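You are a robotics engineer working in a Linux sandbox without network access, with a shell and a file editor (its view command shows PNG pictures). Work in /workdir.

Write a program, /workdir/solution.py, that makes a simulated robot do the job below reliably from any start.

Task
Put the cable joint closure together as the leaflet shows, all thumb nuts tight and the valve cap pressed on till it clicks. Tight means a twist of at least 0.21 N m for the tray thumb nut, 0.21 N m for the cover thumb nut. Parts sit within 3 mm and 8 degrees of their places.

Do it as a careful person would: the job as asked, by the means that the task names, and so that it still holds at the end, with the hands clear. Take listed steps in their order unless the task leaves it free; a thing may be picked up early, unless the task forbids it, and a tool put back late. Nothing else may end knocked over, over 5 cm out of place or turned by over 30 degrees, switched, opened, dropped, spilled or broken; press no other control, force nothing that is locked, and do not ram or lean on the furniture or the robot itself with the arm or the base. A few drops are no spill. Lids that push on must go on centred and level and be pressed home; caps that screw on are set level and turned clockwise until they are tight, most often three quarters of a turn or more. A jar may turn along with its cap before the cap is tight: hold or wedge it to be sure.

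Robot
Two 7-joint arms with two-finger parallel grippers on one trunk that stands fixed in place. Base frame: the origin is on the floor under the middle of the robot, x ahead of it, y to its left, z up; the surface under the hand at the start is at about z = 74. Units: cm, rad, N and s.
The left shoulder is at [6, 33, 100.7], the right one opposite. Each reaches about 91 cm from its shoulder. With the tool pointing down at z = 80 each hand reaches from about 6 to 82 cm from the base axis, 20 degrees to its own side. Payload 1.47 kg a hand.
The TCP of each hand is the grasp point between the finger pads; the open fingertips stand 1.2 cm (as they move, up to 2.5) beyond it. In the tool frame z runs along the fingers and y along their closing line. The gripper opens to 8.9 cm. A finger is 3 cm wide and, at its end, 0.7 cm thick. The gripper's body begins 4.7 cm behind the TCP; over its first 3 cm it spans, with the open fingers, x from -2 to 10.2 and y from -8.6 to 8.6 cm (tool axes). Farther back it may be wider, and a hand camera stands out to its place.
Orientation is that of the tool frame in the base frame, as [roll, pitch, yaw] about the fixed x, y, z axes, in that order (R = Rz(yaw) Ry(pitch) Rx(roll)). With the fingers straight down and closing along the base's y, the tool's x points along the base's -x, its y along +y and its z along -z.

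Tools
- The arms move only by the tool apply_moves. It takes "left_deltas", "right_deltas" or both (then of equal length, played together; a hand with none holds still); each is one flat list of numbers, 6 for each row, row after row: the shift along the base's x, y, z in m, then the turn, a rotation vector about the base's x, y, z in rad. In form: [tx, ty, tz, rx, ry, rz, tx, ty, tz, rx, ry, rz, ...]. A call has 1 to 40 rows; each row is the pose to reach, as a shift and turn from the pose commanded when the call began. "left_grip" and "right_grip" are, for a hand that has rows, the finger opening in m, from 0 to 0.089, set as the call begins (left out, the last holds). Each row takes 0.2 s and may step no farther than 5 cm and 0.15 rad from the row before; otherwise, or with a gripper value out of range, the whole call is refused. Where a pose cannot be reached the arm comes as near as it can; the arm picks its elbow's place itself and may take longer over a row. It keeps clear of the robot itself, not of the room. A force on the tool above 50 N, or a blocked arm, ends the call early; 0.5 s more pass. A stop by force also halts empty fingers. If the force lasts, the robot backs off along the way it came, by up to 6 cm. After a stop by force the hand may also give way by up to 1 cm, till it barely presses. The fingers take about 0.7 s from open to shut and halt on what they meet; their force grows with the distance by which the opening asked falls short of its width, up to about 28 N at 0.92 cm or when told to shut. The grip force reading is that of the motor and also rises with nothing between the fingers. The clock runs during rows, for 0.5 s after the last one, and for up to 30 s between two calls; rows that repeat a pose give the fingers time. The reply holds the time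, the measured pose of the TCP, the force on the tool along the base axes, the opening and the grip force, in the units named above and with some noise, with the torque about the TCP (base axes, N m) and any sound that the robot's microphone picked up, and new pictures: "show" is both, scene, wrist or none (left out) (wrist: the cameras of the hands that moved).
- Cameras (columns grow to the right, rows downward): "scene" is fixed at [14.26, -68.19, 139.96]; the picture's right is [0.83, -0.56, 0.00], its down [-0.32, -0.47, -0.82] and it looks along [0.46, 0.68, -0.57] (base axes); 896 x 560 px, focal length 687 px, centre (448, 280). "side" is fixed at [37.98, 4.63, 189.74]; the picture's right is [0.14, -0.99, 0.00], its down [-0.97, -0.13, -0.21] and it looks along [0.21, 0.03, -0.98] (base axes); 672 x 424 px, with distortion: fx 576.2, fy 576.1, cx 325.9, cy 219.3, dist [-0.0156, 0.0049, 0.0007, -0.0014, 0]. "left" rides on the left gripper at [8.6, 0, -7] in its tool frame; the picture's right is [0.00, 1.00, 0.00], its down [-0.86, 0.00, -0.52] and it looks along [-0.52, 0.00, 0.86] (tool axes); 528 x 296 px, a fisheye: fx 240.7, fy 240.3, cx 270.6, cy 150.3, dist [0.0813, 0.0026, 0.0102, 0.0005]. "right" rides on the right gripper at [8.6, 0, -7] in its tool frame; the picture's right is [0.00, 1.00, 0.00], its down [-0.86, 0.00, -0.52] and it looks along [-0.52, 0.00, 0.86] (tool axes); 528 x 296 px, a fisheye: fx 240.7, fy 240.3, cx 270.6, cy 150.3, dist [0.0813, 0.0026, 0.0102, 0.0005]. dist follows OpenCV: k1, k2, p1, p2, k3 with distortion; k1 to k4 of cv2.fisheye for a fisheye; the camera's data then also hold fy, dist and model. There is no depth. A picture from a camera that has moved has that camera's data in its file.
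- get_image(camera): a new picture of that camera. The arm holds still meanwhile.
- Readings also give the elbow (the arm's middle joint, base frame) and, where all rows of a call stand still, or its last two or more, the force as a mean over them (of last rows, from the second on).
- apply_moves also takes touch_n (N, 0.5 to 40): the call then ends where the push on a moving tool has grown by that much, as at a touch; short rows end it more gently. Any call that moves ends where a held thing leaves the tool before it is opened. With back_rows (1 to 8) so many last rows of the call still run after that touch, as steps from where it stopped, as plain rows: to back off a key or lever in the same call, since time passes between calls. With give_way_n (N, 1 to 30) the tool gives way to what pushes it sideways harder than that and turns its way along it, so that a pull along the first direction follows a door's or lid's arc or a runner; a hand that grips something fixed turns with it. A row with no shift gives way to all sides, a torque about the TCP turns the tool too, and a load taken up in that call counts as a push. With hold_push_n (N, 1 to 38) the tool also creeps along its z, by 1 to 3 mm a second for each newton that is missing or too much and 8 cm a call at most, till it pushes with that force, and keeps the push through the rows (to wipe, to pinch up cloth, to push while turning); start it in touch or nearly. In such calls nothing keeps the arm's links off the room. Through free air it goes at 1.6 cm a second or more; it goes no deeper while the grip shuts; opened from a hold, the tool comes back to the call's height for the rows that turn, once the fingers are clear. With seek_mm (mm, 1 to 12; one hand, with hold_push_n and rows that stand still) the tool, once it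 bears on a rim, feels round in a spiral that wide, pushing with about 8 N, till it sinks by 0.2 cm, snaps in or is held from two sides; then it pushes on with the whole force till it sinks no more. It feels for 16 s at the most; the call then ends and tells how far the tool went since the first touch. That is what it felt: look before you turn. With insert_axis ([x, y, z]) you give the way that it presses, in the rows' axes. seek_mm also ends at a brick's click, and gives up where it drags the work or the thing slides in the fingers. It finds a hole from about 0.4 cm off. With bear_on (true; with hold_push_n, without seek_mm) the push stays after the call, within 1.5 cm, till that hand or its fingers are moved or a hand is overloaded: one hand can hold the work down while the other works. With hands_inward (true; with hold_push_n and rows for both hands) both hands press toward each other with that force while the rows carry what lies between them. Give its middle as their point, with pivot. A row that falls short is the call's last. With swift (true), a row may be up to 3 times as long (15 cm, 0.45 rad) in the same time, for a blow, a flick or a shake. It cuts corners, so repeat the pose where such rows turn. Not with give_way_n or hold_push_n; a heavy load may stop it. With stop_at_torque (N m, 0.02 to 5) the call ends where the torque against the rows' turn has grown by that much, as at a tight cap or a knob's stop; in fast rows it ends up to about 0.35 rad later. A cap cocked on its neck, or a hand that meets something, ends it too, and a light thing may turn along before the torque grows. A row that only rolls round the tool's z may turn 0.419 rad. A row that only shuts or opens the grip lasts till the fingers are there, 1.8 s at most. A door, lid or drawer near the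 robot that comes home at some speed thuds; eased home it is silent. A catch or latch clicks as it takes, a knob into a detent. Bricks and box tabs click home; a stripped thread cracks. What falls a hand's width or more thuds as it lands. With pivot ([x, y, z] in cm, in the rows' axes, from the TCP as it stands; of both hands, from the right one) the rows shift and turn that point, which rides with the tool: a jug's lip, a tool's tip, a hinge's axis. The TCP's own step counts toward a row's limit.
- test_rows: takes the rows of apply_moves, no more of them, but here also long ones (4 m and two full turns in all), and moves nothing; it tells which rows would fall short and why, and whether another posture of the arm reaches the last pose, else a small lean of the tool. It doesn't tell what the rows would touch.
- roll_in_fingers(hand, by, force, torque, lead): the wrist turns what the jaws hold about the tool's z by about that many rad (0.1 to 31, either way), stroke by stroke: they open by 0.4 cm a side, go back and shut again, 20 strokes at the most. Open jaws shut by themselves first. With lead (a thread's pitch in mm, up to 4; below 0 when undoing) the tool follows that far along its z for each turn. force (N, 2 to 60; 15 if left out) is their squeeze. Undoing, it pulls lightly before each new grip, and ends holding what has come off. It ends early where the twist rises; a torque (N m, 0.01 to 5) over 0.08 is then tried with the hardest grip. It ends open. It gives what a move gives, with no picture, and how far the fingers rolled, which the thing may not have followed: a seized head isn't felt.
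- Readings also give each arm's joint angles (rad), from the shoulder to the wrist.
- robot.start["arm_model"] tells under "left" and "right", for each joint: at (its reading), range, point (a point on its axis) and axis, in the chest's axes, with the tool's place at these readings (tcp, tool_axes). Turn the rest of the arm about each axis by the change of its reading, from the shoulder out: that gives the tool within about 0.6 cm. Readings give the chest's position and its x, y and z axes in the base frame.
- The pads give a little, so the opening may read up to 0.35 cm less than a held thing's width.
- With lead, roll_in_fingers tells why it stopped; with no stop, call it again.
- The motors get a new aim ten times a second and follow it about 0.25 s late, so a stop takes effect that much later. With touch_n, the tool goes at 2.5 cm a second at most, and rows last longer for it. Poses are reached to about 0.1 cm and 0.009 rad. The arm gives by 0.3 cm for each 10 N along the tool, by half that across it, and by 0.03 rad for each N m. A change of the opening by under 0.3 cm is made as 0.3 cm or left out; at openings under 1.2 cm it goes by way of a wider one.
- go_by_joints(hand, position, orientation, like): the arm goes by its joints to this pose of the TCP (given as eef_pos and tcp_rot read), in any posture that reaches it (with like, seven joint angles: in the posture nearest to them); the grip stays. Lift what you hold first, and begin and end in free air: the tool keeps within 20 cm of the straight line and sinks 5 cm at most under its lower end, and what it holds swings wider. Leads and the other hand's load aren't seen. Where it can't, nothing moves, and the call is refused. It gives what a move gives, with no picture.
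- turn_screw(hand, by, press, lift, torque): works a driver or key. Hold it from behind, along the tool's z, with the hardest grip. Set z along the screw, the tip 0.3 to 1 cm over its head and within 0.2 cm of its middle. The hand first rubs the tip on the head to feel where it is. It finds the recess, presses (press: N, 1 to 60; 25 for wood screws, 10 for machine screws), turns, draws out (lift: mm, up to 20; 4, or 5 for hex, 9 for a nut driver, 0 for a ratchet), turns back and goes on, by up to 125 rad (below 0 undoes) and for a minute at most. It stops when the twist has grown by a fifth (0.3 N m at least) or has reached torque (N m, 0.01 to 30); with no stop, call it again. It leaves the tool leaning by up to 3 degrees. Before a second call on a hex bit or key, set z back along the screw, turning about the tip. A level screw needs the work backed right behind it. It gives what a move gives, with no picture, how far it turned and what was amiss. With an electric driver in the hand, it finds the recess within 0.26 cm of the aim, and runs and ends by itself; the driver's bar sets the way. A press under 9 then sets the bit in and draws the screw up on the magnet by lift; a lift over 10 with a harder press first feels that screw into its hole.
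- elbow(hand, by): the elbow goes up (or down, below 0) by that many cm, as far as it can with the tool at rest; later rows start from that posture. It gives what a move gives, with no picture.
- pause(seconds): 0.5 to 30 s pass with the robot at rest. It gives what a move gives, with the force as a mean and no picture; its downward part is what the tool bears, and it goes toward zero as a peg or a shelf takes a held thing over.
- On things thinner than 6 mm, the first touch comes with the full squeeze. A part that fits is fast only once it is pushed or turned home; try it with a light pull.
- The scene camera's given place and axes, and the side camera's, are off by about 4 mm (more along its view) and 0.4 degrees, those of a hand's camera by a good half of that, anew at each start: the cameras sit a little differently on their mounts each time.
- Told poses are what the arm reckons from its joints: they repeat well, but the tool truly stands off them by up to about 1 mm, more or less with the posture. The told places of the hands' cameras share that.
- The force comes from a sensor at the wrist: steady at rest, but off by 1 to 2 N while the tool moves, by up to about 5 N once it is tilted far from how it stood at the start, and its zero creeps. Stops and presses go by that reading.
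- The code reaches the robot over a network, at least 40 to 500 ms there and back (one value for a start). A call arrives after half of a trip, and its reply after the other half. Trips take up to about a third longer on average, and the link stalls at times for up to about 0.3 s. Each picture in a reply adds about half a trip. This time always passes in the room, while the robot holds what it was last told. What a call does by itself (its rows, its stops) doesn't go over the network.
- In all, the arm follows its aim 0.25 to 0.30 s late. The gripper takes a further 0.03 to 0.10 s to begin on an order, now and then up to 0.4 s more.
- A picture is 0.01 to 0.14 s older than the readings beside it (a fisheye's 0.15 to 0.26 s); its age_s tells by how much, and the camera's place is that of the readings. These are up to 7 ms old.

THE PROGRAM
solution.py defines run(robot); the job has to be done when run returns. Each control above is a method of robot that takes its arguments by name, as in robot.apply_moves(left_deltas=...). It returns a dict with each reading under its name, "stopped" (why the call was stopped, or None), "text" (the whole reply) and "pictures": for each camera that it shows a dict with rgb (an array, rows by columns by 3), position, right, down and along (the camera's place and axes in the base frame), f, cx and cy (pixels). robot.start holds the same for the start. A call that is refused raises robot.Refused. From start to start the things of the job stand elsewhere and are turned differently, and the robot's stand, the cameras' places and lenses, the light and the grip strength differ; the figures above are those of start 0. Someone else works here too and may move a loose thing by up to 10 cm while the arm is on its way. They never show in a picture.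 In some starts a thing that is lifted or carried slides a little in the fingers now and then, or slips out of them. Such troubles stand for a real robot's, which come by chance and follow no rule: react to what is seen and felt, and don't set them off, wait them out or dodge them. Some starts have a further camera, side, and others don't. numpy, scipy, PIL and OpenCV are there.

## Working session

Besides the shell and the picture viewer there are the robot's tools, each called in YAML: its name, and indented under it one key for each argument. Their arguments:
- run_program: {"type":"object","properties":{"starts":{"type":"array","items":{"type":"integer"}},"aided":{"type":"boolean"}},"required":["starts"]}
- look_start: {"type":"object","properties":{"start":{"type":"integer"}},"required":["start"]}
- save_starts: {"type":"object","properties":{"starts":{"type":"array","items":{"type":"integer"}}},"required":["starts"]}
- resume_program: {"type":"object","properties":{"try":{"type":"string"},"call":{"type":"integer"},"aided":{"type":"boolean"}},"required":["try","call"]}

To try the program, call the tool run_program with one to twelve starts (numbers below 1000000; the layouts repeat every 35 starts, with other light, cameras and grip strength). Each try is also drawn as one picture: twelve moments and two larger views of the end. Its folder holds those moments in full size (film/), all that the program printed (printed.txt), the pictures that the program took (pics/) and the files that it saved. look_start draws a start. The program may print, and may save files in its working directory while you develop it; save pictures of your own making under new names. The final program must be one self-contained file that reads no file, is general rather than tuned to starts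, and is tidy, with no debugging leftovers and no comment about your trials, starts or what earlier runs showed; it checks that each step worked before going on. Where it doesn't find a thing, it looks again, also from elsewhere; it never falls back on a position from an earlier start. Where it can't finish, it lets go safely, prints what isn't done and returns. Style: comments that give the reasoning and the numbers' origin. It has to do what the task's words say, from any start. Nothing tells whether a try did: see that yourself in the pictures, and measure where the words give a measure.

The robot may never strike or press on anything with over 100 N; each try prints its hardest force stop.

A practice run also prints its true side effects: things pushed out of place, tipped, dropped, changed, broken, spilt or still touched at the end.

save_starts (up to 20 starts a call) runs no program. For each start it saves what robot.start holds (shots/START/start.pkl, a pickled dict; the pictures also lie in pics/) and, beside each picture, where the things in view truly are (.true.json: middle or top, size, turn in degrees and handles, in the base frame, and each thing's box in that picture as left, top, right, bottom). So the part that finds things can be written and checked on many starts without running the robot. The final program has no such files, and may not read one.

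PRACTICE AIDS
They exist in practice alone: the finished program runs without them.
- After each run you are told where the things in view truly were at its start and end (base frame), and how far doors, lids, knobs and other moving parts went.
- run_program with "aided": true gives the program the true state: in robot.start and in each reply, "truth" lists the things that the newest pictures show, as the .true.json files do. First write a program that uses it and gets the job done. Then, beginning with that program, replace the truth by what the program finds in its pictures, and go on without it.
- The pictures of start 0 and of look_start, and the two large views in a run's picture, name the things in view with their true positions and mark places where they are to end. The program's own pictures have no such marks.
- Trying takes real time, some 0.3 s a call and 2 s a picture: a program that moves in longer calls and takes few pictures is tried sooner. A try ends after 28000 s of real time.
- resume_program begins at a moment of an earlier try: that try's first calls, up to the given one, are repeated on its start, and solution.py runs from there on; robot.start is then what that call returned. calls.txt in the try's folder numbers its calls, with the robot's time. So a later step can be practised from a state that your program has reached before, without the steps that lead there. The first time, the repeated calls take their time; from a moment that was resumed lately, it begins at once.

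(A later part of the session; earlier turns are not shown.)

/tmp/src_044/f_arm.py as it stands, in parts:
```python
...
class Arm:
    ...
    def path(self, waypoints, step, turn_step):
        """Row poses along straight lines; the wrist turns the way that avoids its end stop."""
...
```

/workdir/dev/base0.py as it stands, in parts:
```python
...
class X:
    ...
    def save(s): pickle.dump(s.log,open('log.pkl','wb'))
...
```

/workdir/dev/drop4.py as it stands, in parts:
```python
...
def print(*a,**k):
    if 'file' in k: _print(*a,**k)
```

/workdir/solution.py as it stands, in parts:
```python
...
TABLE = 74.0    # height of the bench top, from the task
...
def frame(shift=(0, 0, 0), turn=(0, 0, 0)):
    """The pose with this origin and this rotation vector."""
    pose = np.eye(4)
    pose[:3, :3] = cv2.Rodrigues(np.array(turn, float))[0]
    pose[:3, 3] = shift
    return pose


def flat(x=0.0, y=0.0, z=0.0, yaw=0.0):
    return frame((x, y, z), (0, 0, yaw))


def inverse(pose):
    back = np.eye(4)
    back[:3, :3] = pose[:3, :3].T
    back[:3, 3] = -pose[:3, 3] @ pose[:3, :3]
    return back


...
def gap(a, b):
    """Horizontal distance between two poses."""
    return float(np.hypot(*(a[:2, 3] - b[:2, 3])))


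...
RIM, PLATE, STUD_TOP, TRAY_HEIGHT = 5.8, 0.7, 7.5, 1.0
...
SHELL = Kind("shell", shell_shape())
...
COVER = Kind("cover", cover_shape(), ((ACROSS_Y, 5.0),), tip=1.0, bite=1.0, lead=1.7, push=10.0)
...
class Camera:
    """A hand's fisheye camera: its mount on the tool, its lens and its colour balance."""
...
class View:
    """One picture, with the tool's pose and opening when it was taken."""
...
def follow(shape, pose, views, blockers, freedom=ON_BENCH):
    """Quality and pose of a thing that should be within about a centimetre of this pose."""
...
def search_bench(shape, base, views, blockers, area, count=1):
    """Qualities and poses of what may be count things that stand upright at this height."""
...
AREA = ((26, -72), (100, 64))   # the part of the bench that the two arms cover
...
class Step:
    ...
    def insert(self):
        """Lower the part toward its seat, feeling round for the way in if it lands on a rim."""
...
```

View /tmp/ends.png

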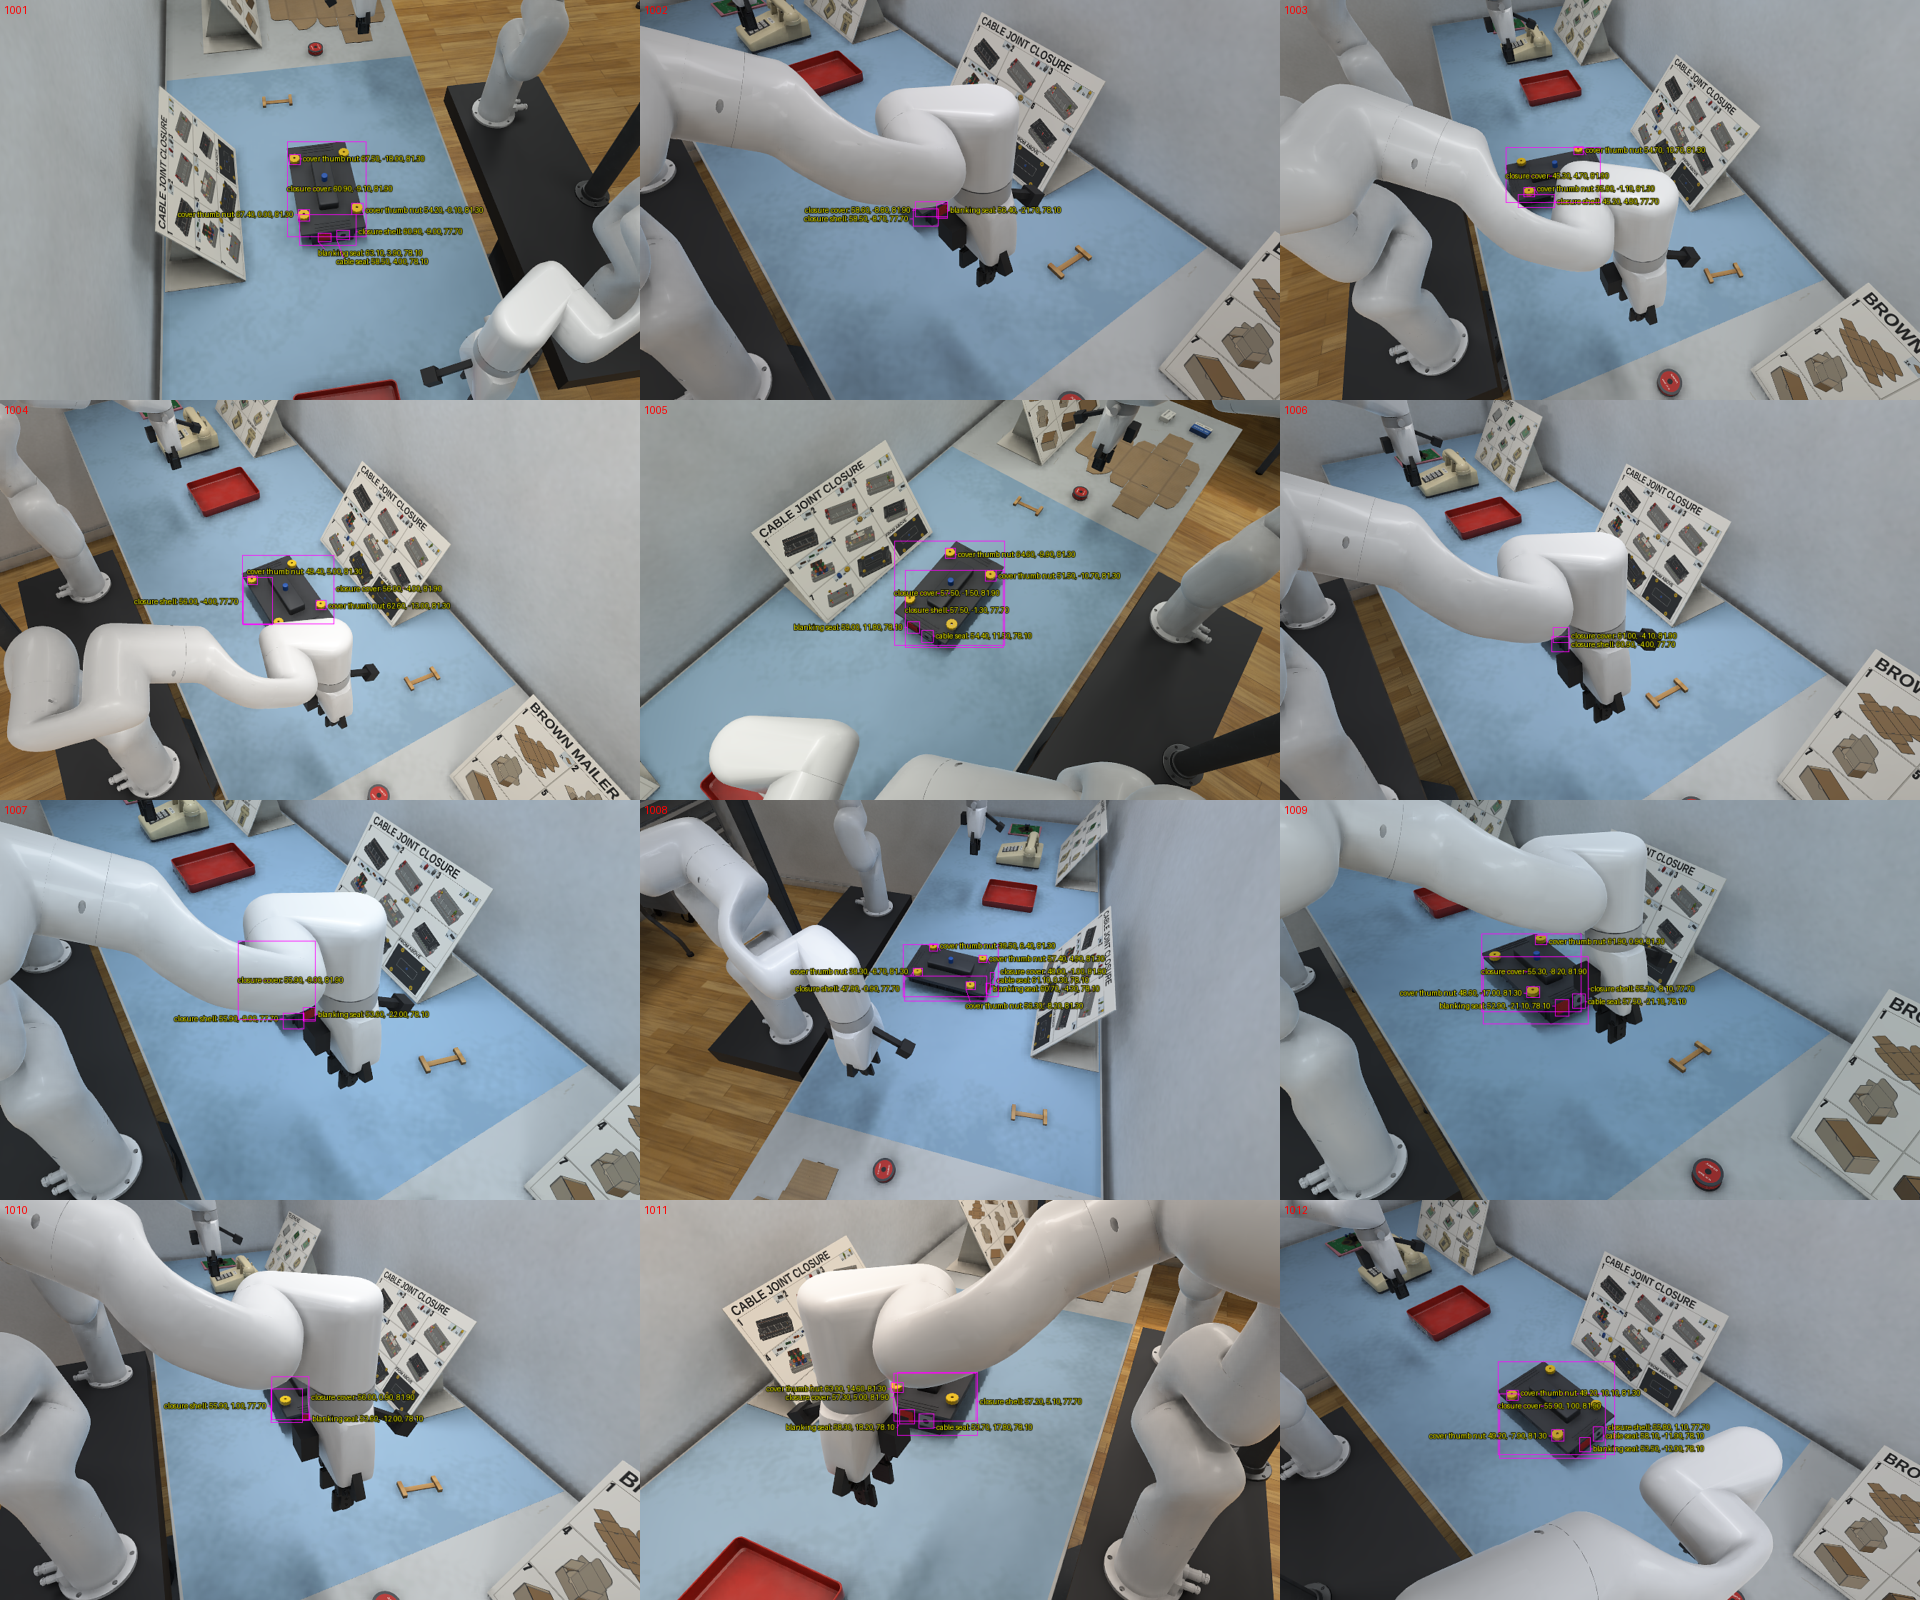

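View /tmp/wends.png

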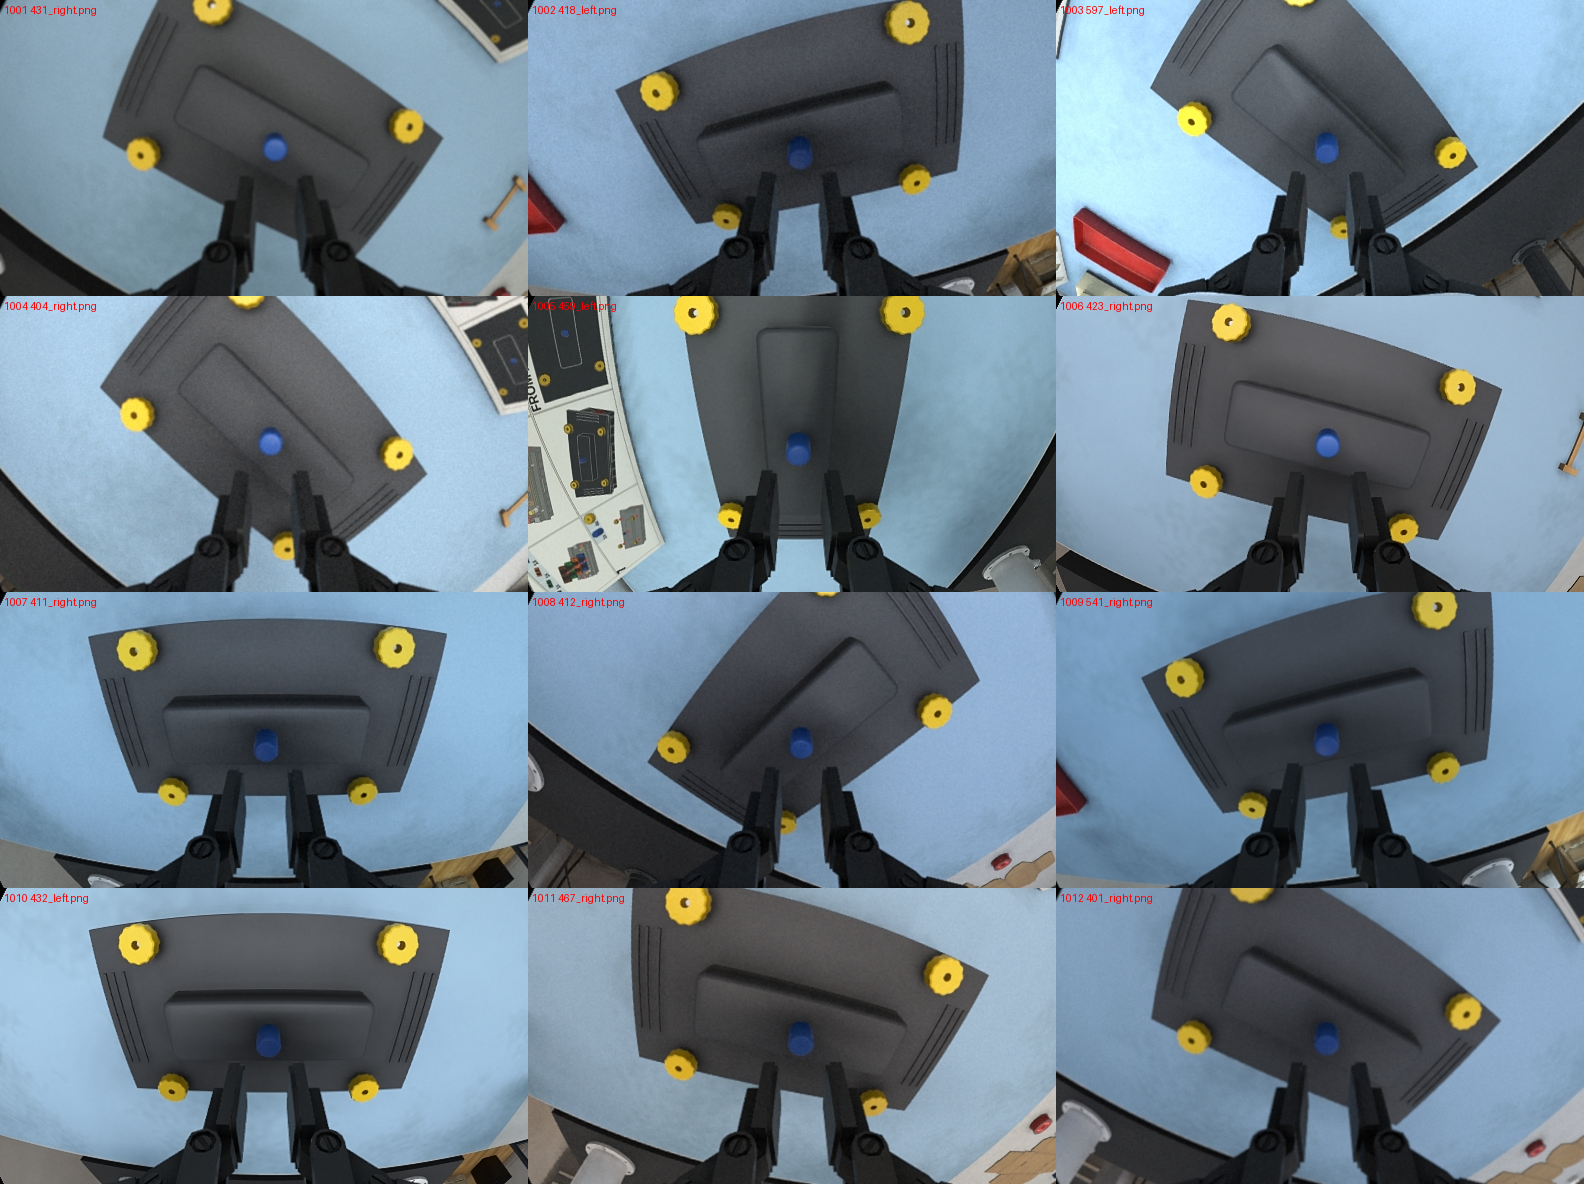

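```bash
cd /workdir; python3 - <<'E'
from PIL import Image, ImageDraw
import glob,os
ds=sorted(glob.glob('runs/044_start*'))
num=lambda f:int(os.path.basename(f).split('_')[0])
w=Image.new('RGB',(528*3,296*5))
def put(i,d,f):
    im=Image.open(f).convert('RGB').resize((528,296)); ImageDraw.Draw(im).text((4,4),d[-4:]+' '+os.path.basename(f),fill=(255,0,0))
    w.paste(im,((i%3)*528,(i//3)*296))
for i,d in enumerate(ds):
    fs=sorted(glob.glob(d+'/pics/*.png'),key=num)
    after=[b for a,b in zip(fs,fs[1:]) if num(b)-num(a)>=20]   # first picture after each nut was tightened
    print(d[-4:],[num(f) for f in after])
    put(i,d,after[0])
    if d.endswith('1001'): put(12,d,after[-1])
    if d.endswith('1012'): put(13,d,after[-1]); put(14,d,sorted(glob.glob(d+'/film/*'))[-1])
w.save('/tmp/inside.png')
E
```

```text
1001 [244, 293, 335, 376, 420]
1002 [219, 275, 315, 355, 405]
1003 [266, 312, 352, 386, 422]
1004 [224, 272, 307, 344, 392]
1005 [283, 334, 370, 405, 447]
1006 [246, 300, 334, 370, 411]
1007 [231, 282, 323, 361, 398]
1008 [235, 284, 320, 360, 399]
1009 [324, 387, 431, 485, 529]
1010 [253, 306, 347, 385, 420]
1011 [277, 330, 373, 408, 454]
1012 [221, 273, 308, 352, 388]
```

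View /tmp/inside.png

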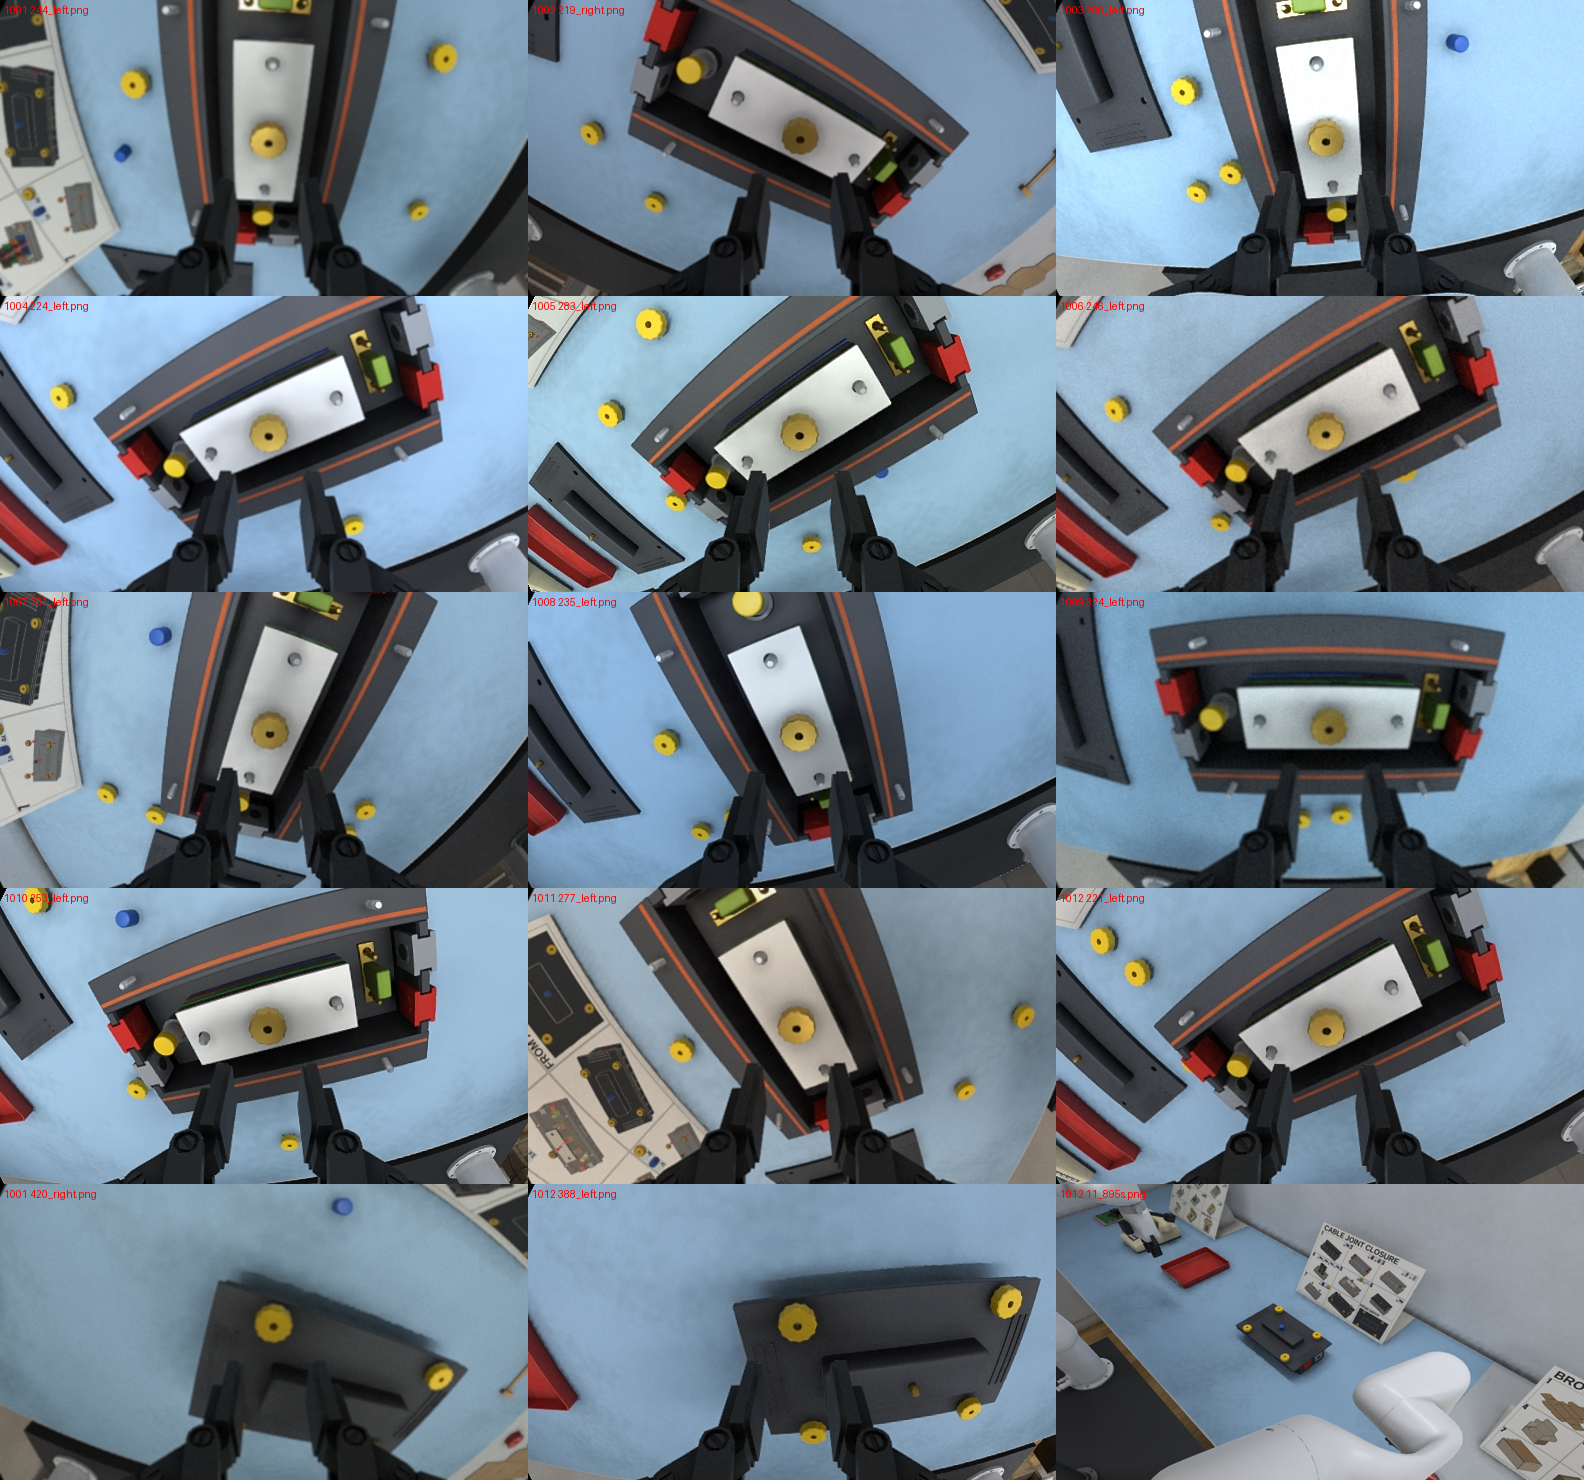

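```bash
cd /workdir; cat > /tmp/sh1005.py <<'E'
import sys,json,glob,os
sys.path.insert(0,'/workdir')
from solution import *
from PIL import Image
d='runs/044_start1005/pics/'
num=lambda f:int(os.path.basename(f).split('_')[0])
fs=sorted(glob.glob(d+'*_left.png')+glob.glob(d+'*_right.png'),key=num)
def pic(f):
    j=json.load(open(f[:-3]+'json')); j['rgb']=np.array(Image.open(f).convert('RGB')); return j
def cpose(j):
    return frame(j['position'],Rotation.from_matrix(np.array([j['right'],j['down'],j['along']]).T).as_rotvec())
M=frame((8.6,0,-7),Rotation.from_matrix(np.array([[0,1,0],[-0.856,0,-0.517],[-0.517,0,0.856]]).T).as_rotvec())
cams={}
def view(f):
    j=pic(f); h=f.split('_')[-1]; t=cpose(j)@inverse(M)
    if h not in cams: cams[h]=Camera(j,t)
    return View(j['rgb'],cams[h],t,5)
V=[view(f) for f in fs]
s,p=max(search_bench(SHELL.shape,TABLE,V[:10],[],AREA),key=lambda f:f[0]); print(s,p[:3,3])
for f,v in zip(fs[10:],V[10:]):
    if gap(v.tool,p)>16: continue
    a=follow(SHELL.shape,p,[v],[]); b=follow(COVER.shape,p@flat(z=RIM),[v],[])
    s,q,w=(a[0],a[1],'shell') if a[0]>b[0] else (b[0],b[1]@flat(z=-RIM),'cover')
    if s>0.5: p=q
    print(os.path.basename(f)[:-4],w,'%.2f'%s,q[:2,3].round(1),'%.0f'%np.degrees(np.arctan2(q[1,0],q[0,0])),end=' | ')
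E
python3 /tmp/sh1005.py
```

```text
0.6159416039751073 [59.35296022 -1.06503149 74.        ]
020_right shell 0.57 [59.4 -1.1] -86 | 022_right shell 0.64 [59.4 -1.1] -85 | 025_right shell 0.69 [59.4 -1. ] -85 | 029_left shell 0.80 [59.5 -0.9] -84 | 031_left shell 0.78 [59.6 -1.1] -84 | 032_left shell 0.75 [59.4 -1.1] -84 | 041_left shell 0.67 [59.7 -1.2] -84 | 048_left shell 0.70 [59.7 -1.2] -84 | 056_left shell 0.67 [59.7 -1. ] -84 | 062_left shell 0.65 [59.7 -1.1] -84 | 071_right shell 0.54 [59.7 -1.4] -84 | 077_right cover 0.53 [59.1 -0.6] -84 | 079_right shell 0.68 [59.9 -0.9] -85 | 080_right shell 0.54 [60.3 -1.3] -85 | 083_right shell 0.66 [59.5 -1. ] -84 | 084_right shell 0.65 [59.5 -1.1] -84 | 086_right shell 0.57 [59.6 -0.9] -84 | 089_right shell 0.54 [59.8 -1. ] -84 | 090_right cover 0.53 [59.1  0.1] -84 | 091_right shell 0.66 [59.1 -0.9] -84 | 096_right shell 0.60 [59.6 -1. ] -85 | 099_left shell 0.70 [59.6 -0.8] -84 | 100_left shell 0.65 [59.4 -0.8] -84 | 101_left shell 0.62 [59.5 -1. ] -84 | 105_right shell 0.52 [59.5 -0.9] -84 | 112_right shell 0.47 [57.9 -1.1] -86 | 113_right shell 0.67 [57.7 -1.3] -86 | 116_left shell 0.71 [57.5 -1.1] -86 | 118_left shell 0.64 [57.4 -1.1] -86 | 120_left shell 0.60 [57.4 -1.2] -86 | 123_left shell 0.64 [57.7 -1.2] -86 | 124_left shell 0.50 [57.6 -1.1] -86 | 142_right shell 0.56 [57.6 -1.2] -86 | 147_right shell 0.55 [57.6 -1.2] -86 | 154_right shell 0.51 [57.6 -1.4] -87 | 159_right shell 0.55 [57.6 -1.3] -87 | 176_right shell 0.50 [57.5 -1.1] -87 | 181_right shell 0.54 [57.4 -1.3] -86 | 188_right shell 0.43 [57.3 -1.5] -86 | 193_right shell 0.48 [57.3 -1.5] -86 | 201_right shell 0.43 [57.4 -1.5] -86 | 206_right shell 0.53 [57.3 -1.4] -86 | 213_right shell 0.37 [57.4 -1.5] -86 | 218_right shell 0.50 [57.4 -1.5] -86 | 226_right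 shell 0.41 [57.4 -1.5] -86 | 231_right shell 0.59 [57.4 -1.7] -86 | 238_right shell 0.42 [57.5 -1.6] -86 | 243_right shell 0.54 [57.4 -1.5] -86 | 251_left shell 0.49 [57.8 -2. ] -85 | 283_left shell 0.59 [57.7 -1.3] -86 | 284_left shell 0.62 [57.5 -1.3] -86 | 291_left shell 0.14 [57.7 -1. ] -86 | 296_left cover 0.65 [57.6 -1.2] -86 | 303_left cover 0.69 [57.9 -1.1] -85 | 334_left cover 0.72 [57.7 -1.3] -85 | 341_right cover 0.48 [57.6 -1.3] -87 | 370_right cover 0.55 [57.6 -1.2] -86 | 377_left cover 0.66 [57.6 -1.3] -85 | 405_left cover 0.63 [57.7 -1.5] -86 | 407_left cover 0.63 [57.5 -1.3] -86 | 408_left cover 0.48 [57.3 -1.3] -86 | 412_left cover 0.54 [57.6 -1.2] -85 | 447_left cover 0.62 [57.4 -1.4] -86 | 448_left cover 0.57 [57.5 -1.2] -86 | 449_left shell 0.34 [59.1 -2.4] -86 | 454_left cover 0.49 [57.4 -1.3] -85 | 459_left cover 0.54 [57.5 -1.3] -85 | 
```

```bash
cd /workdir; python3 - <<'E'
from PIL import Image, ImageDraw
import glob,os,json
num=lambda f:int(os.path.basename(f).split('_')[0])
fs=[f for f in sorted(glob.glob('runs/044_start1005/pics/*.png'),key=num) if 96<=num(f)<=130][:15]
w=Image.new('RGB',(528*3,296*5))
for i,f in enumerate(fs):
    im=Image.open(f).convert('RGB'); ImageDraw.Draw(im).text((4,4),os.path.basename(f),fill=(255,0,0)); w.paste(im,((i%3)*528,(i//3)*296))
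    print(os.path.basename(f),json.load(open(f[:-3]+'json'))['position'])
w.save('/tmp/m1005.png')
E
md5sum solution.py runs/044_start1012/solution.py; grep -nE "open\(|pickle|truth|note\(|imwrite|\.save\(" solution.py; python3 -m py_compile solution.py && echo compiles
```

```text
096_right.png [71.52, 8.01, 102.56]
099_left.png [59.88, -1.06, 91.47]
100_left.png [74.66, 0.03, 90.44]
101_left.png [66.31, 12.3, 89.36]
105_right.png [78.11, -0.18, 96.61]
111_right.png [47.65, -9.31, 102.67]
112_right.png [71.65, -9.36, 102.67]
113_right.png [71.59, 6.68, 102.68]
114_right.png [47.66, 6.67, 102.67]
116_left.png [59.95, -1.0, 91.44]
118_left.png [74.76, 0.05, 90.55]
120_left.png [66.38, 12.27, 90.44]
123_left.png [76.37, 5.74, 95.01]
124_left.png [76.34, 5.72, 88.18]
129_left.png [42.23, -8.7, 96.07]
b00dde7c7d351e388d527d74519b79f3  solution.py
b00dde7c7d351e388d527d74519b79f3  runs/044_start1012/solution.py
compiles
```

View /tmp/m1005.png

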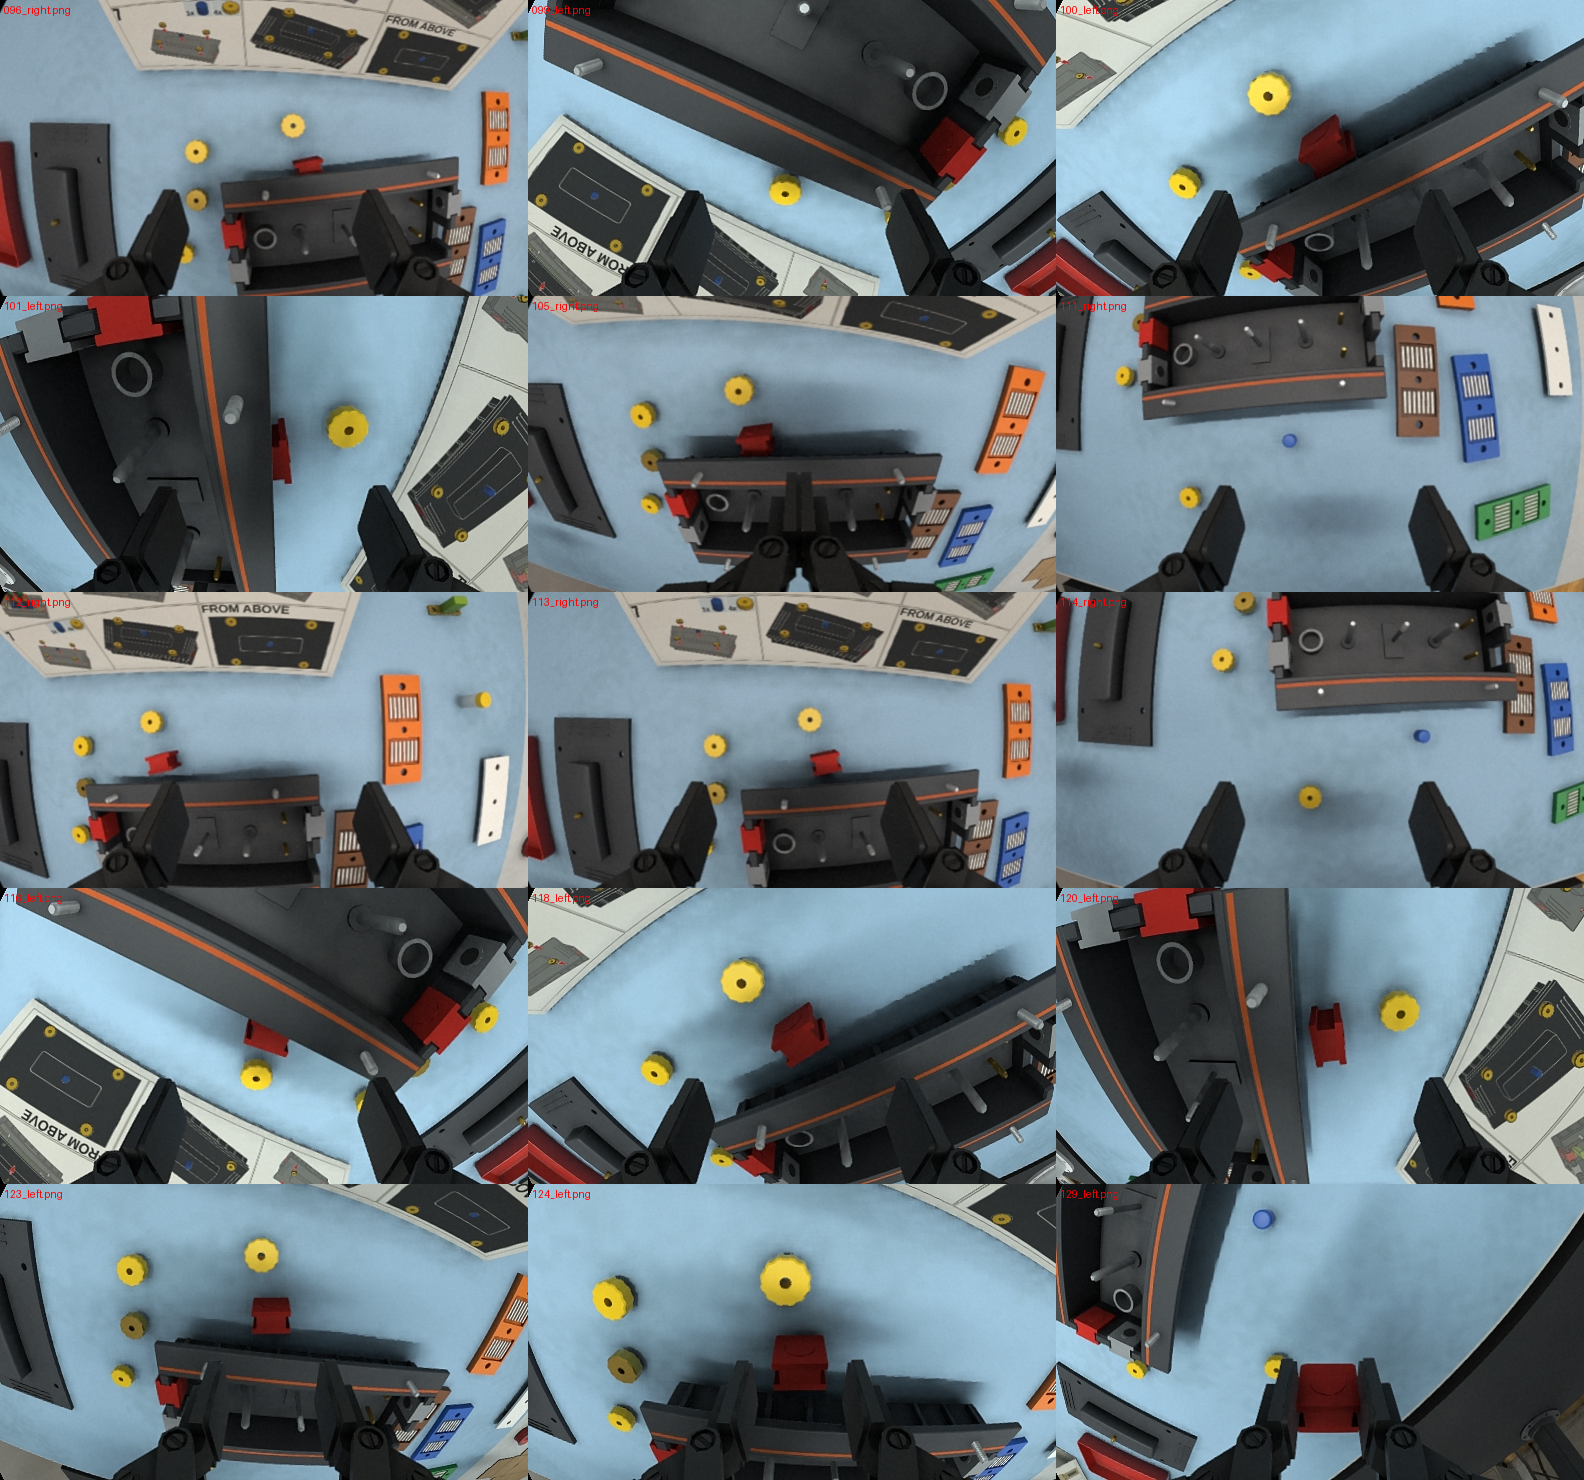

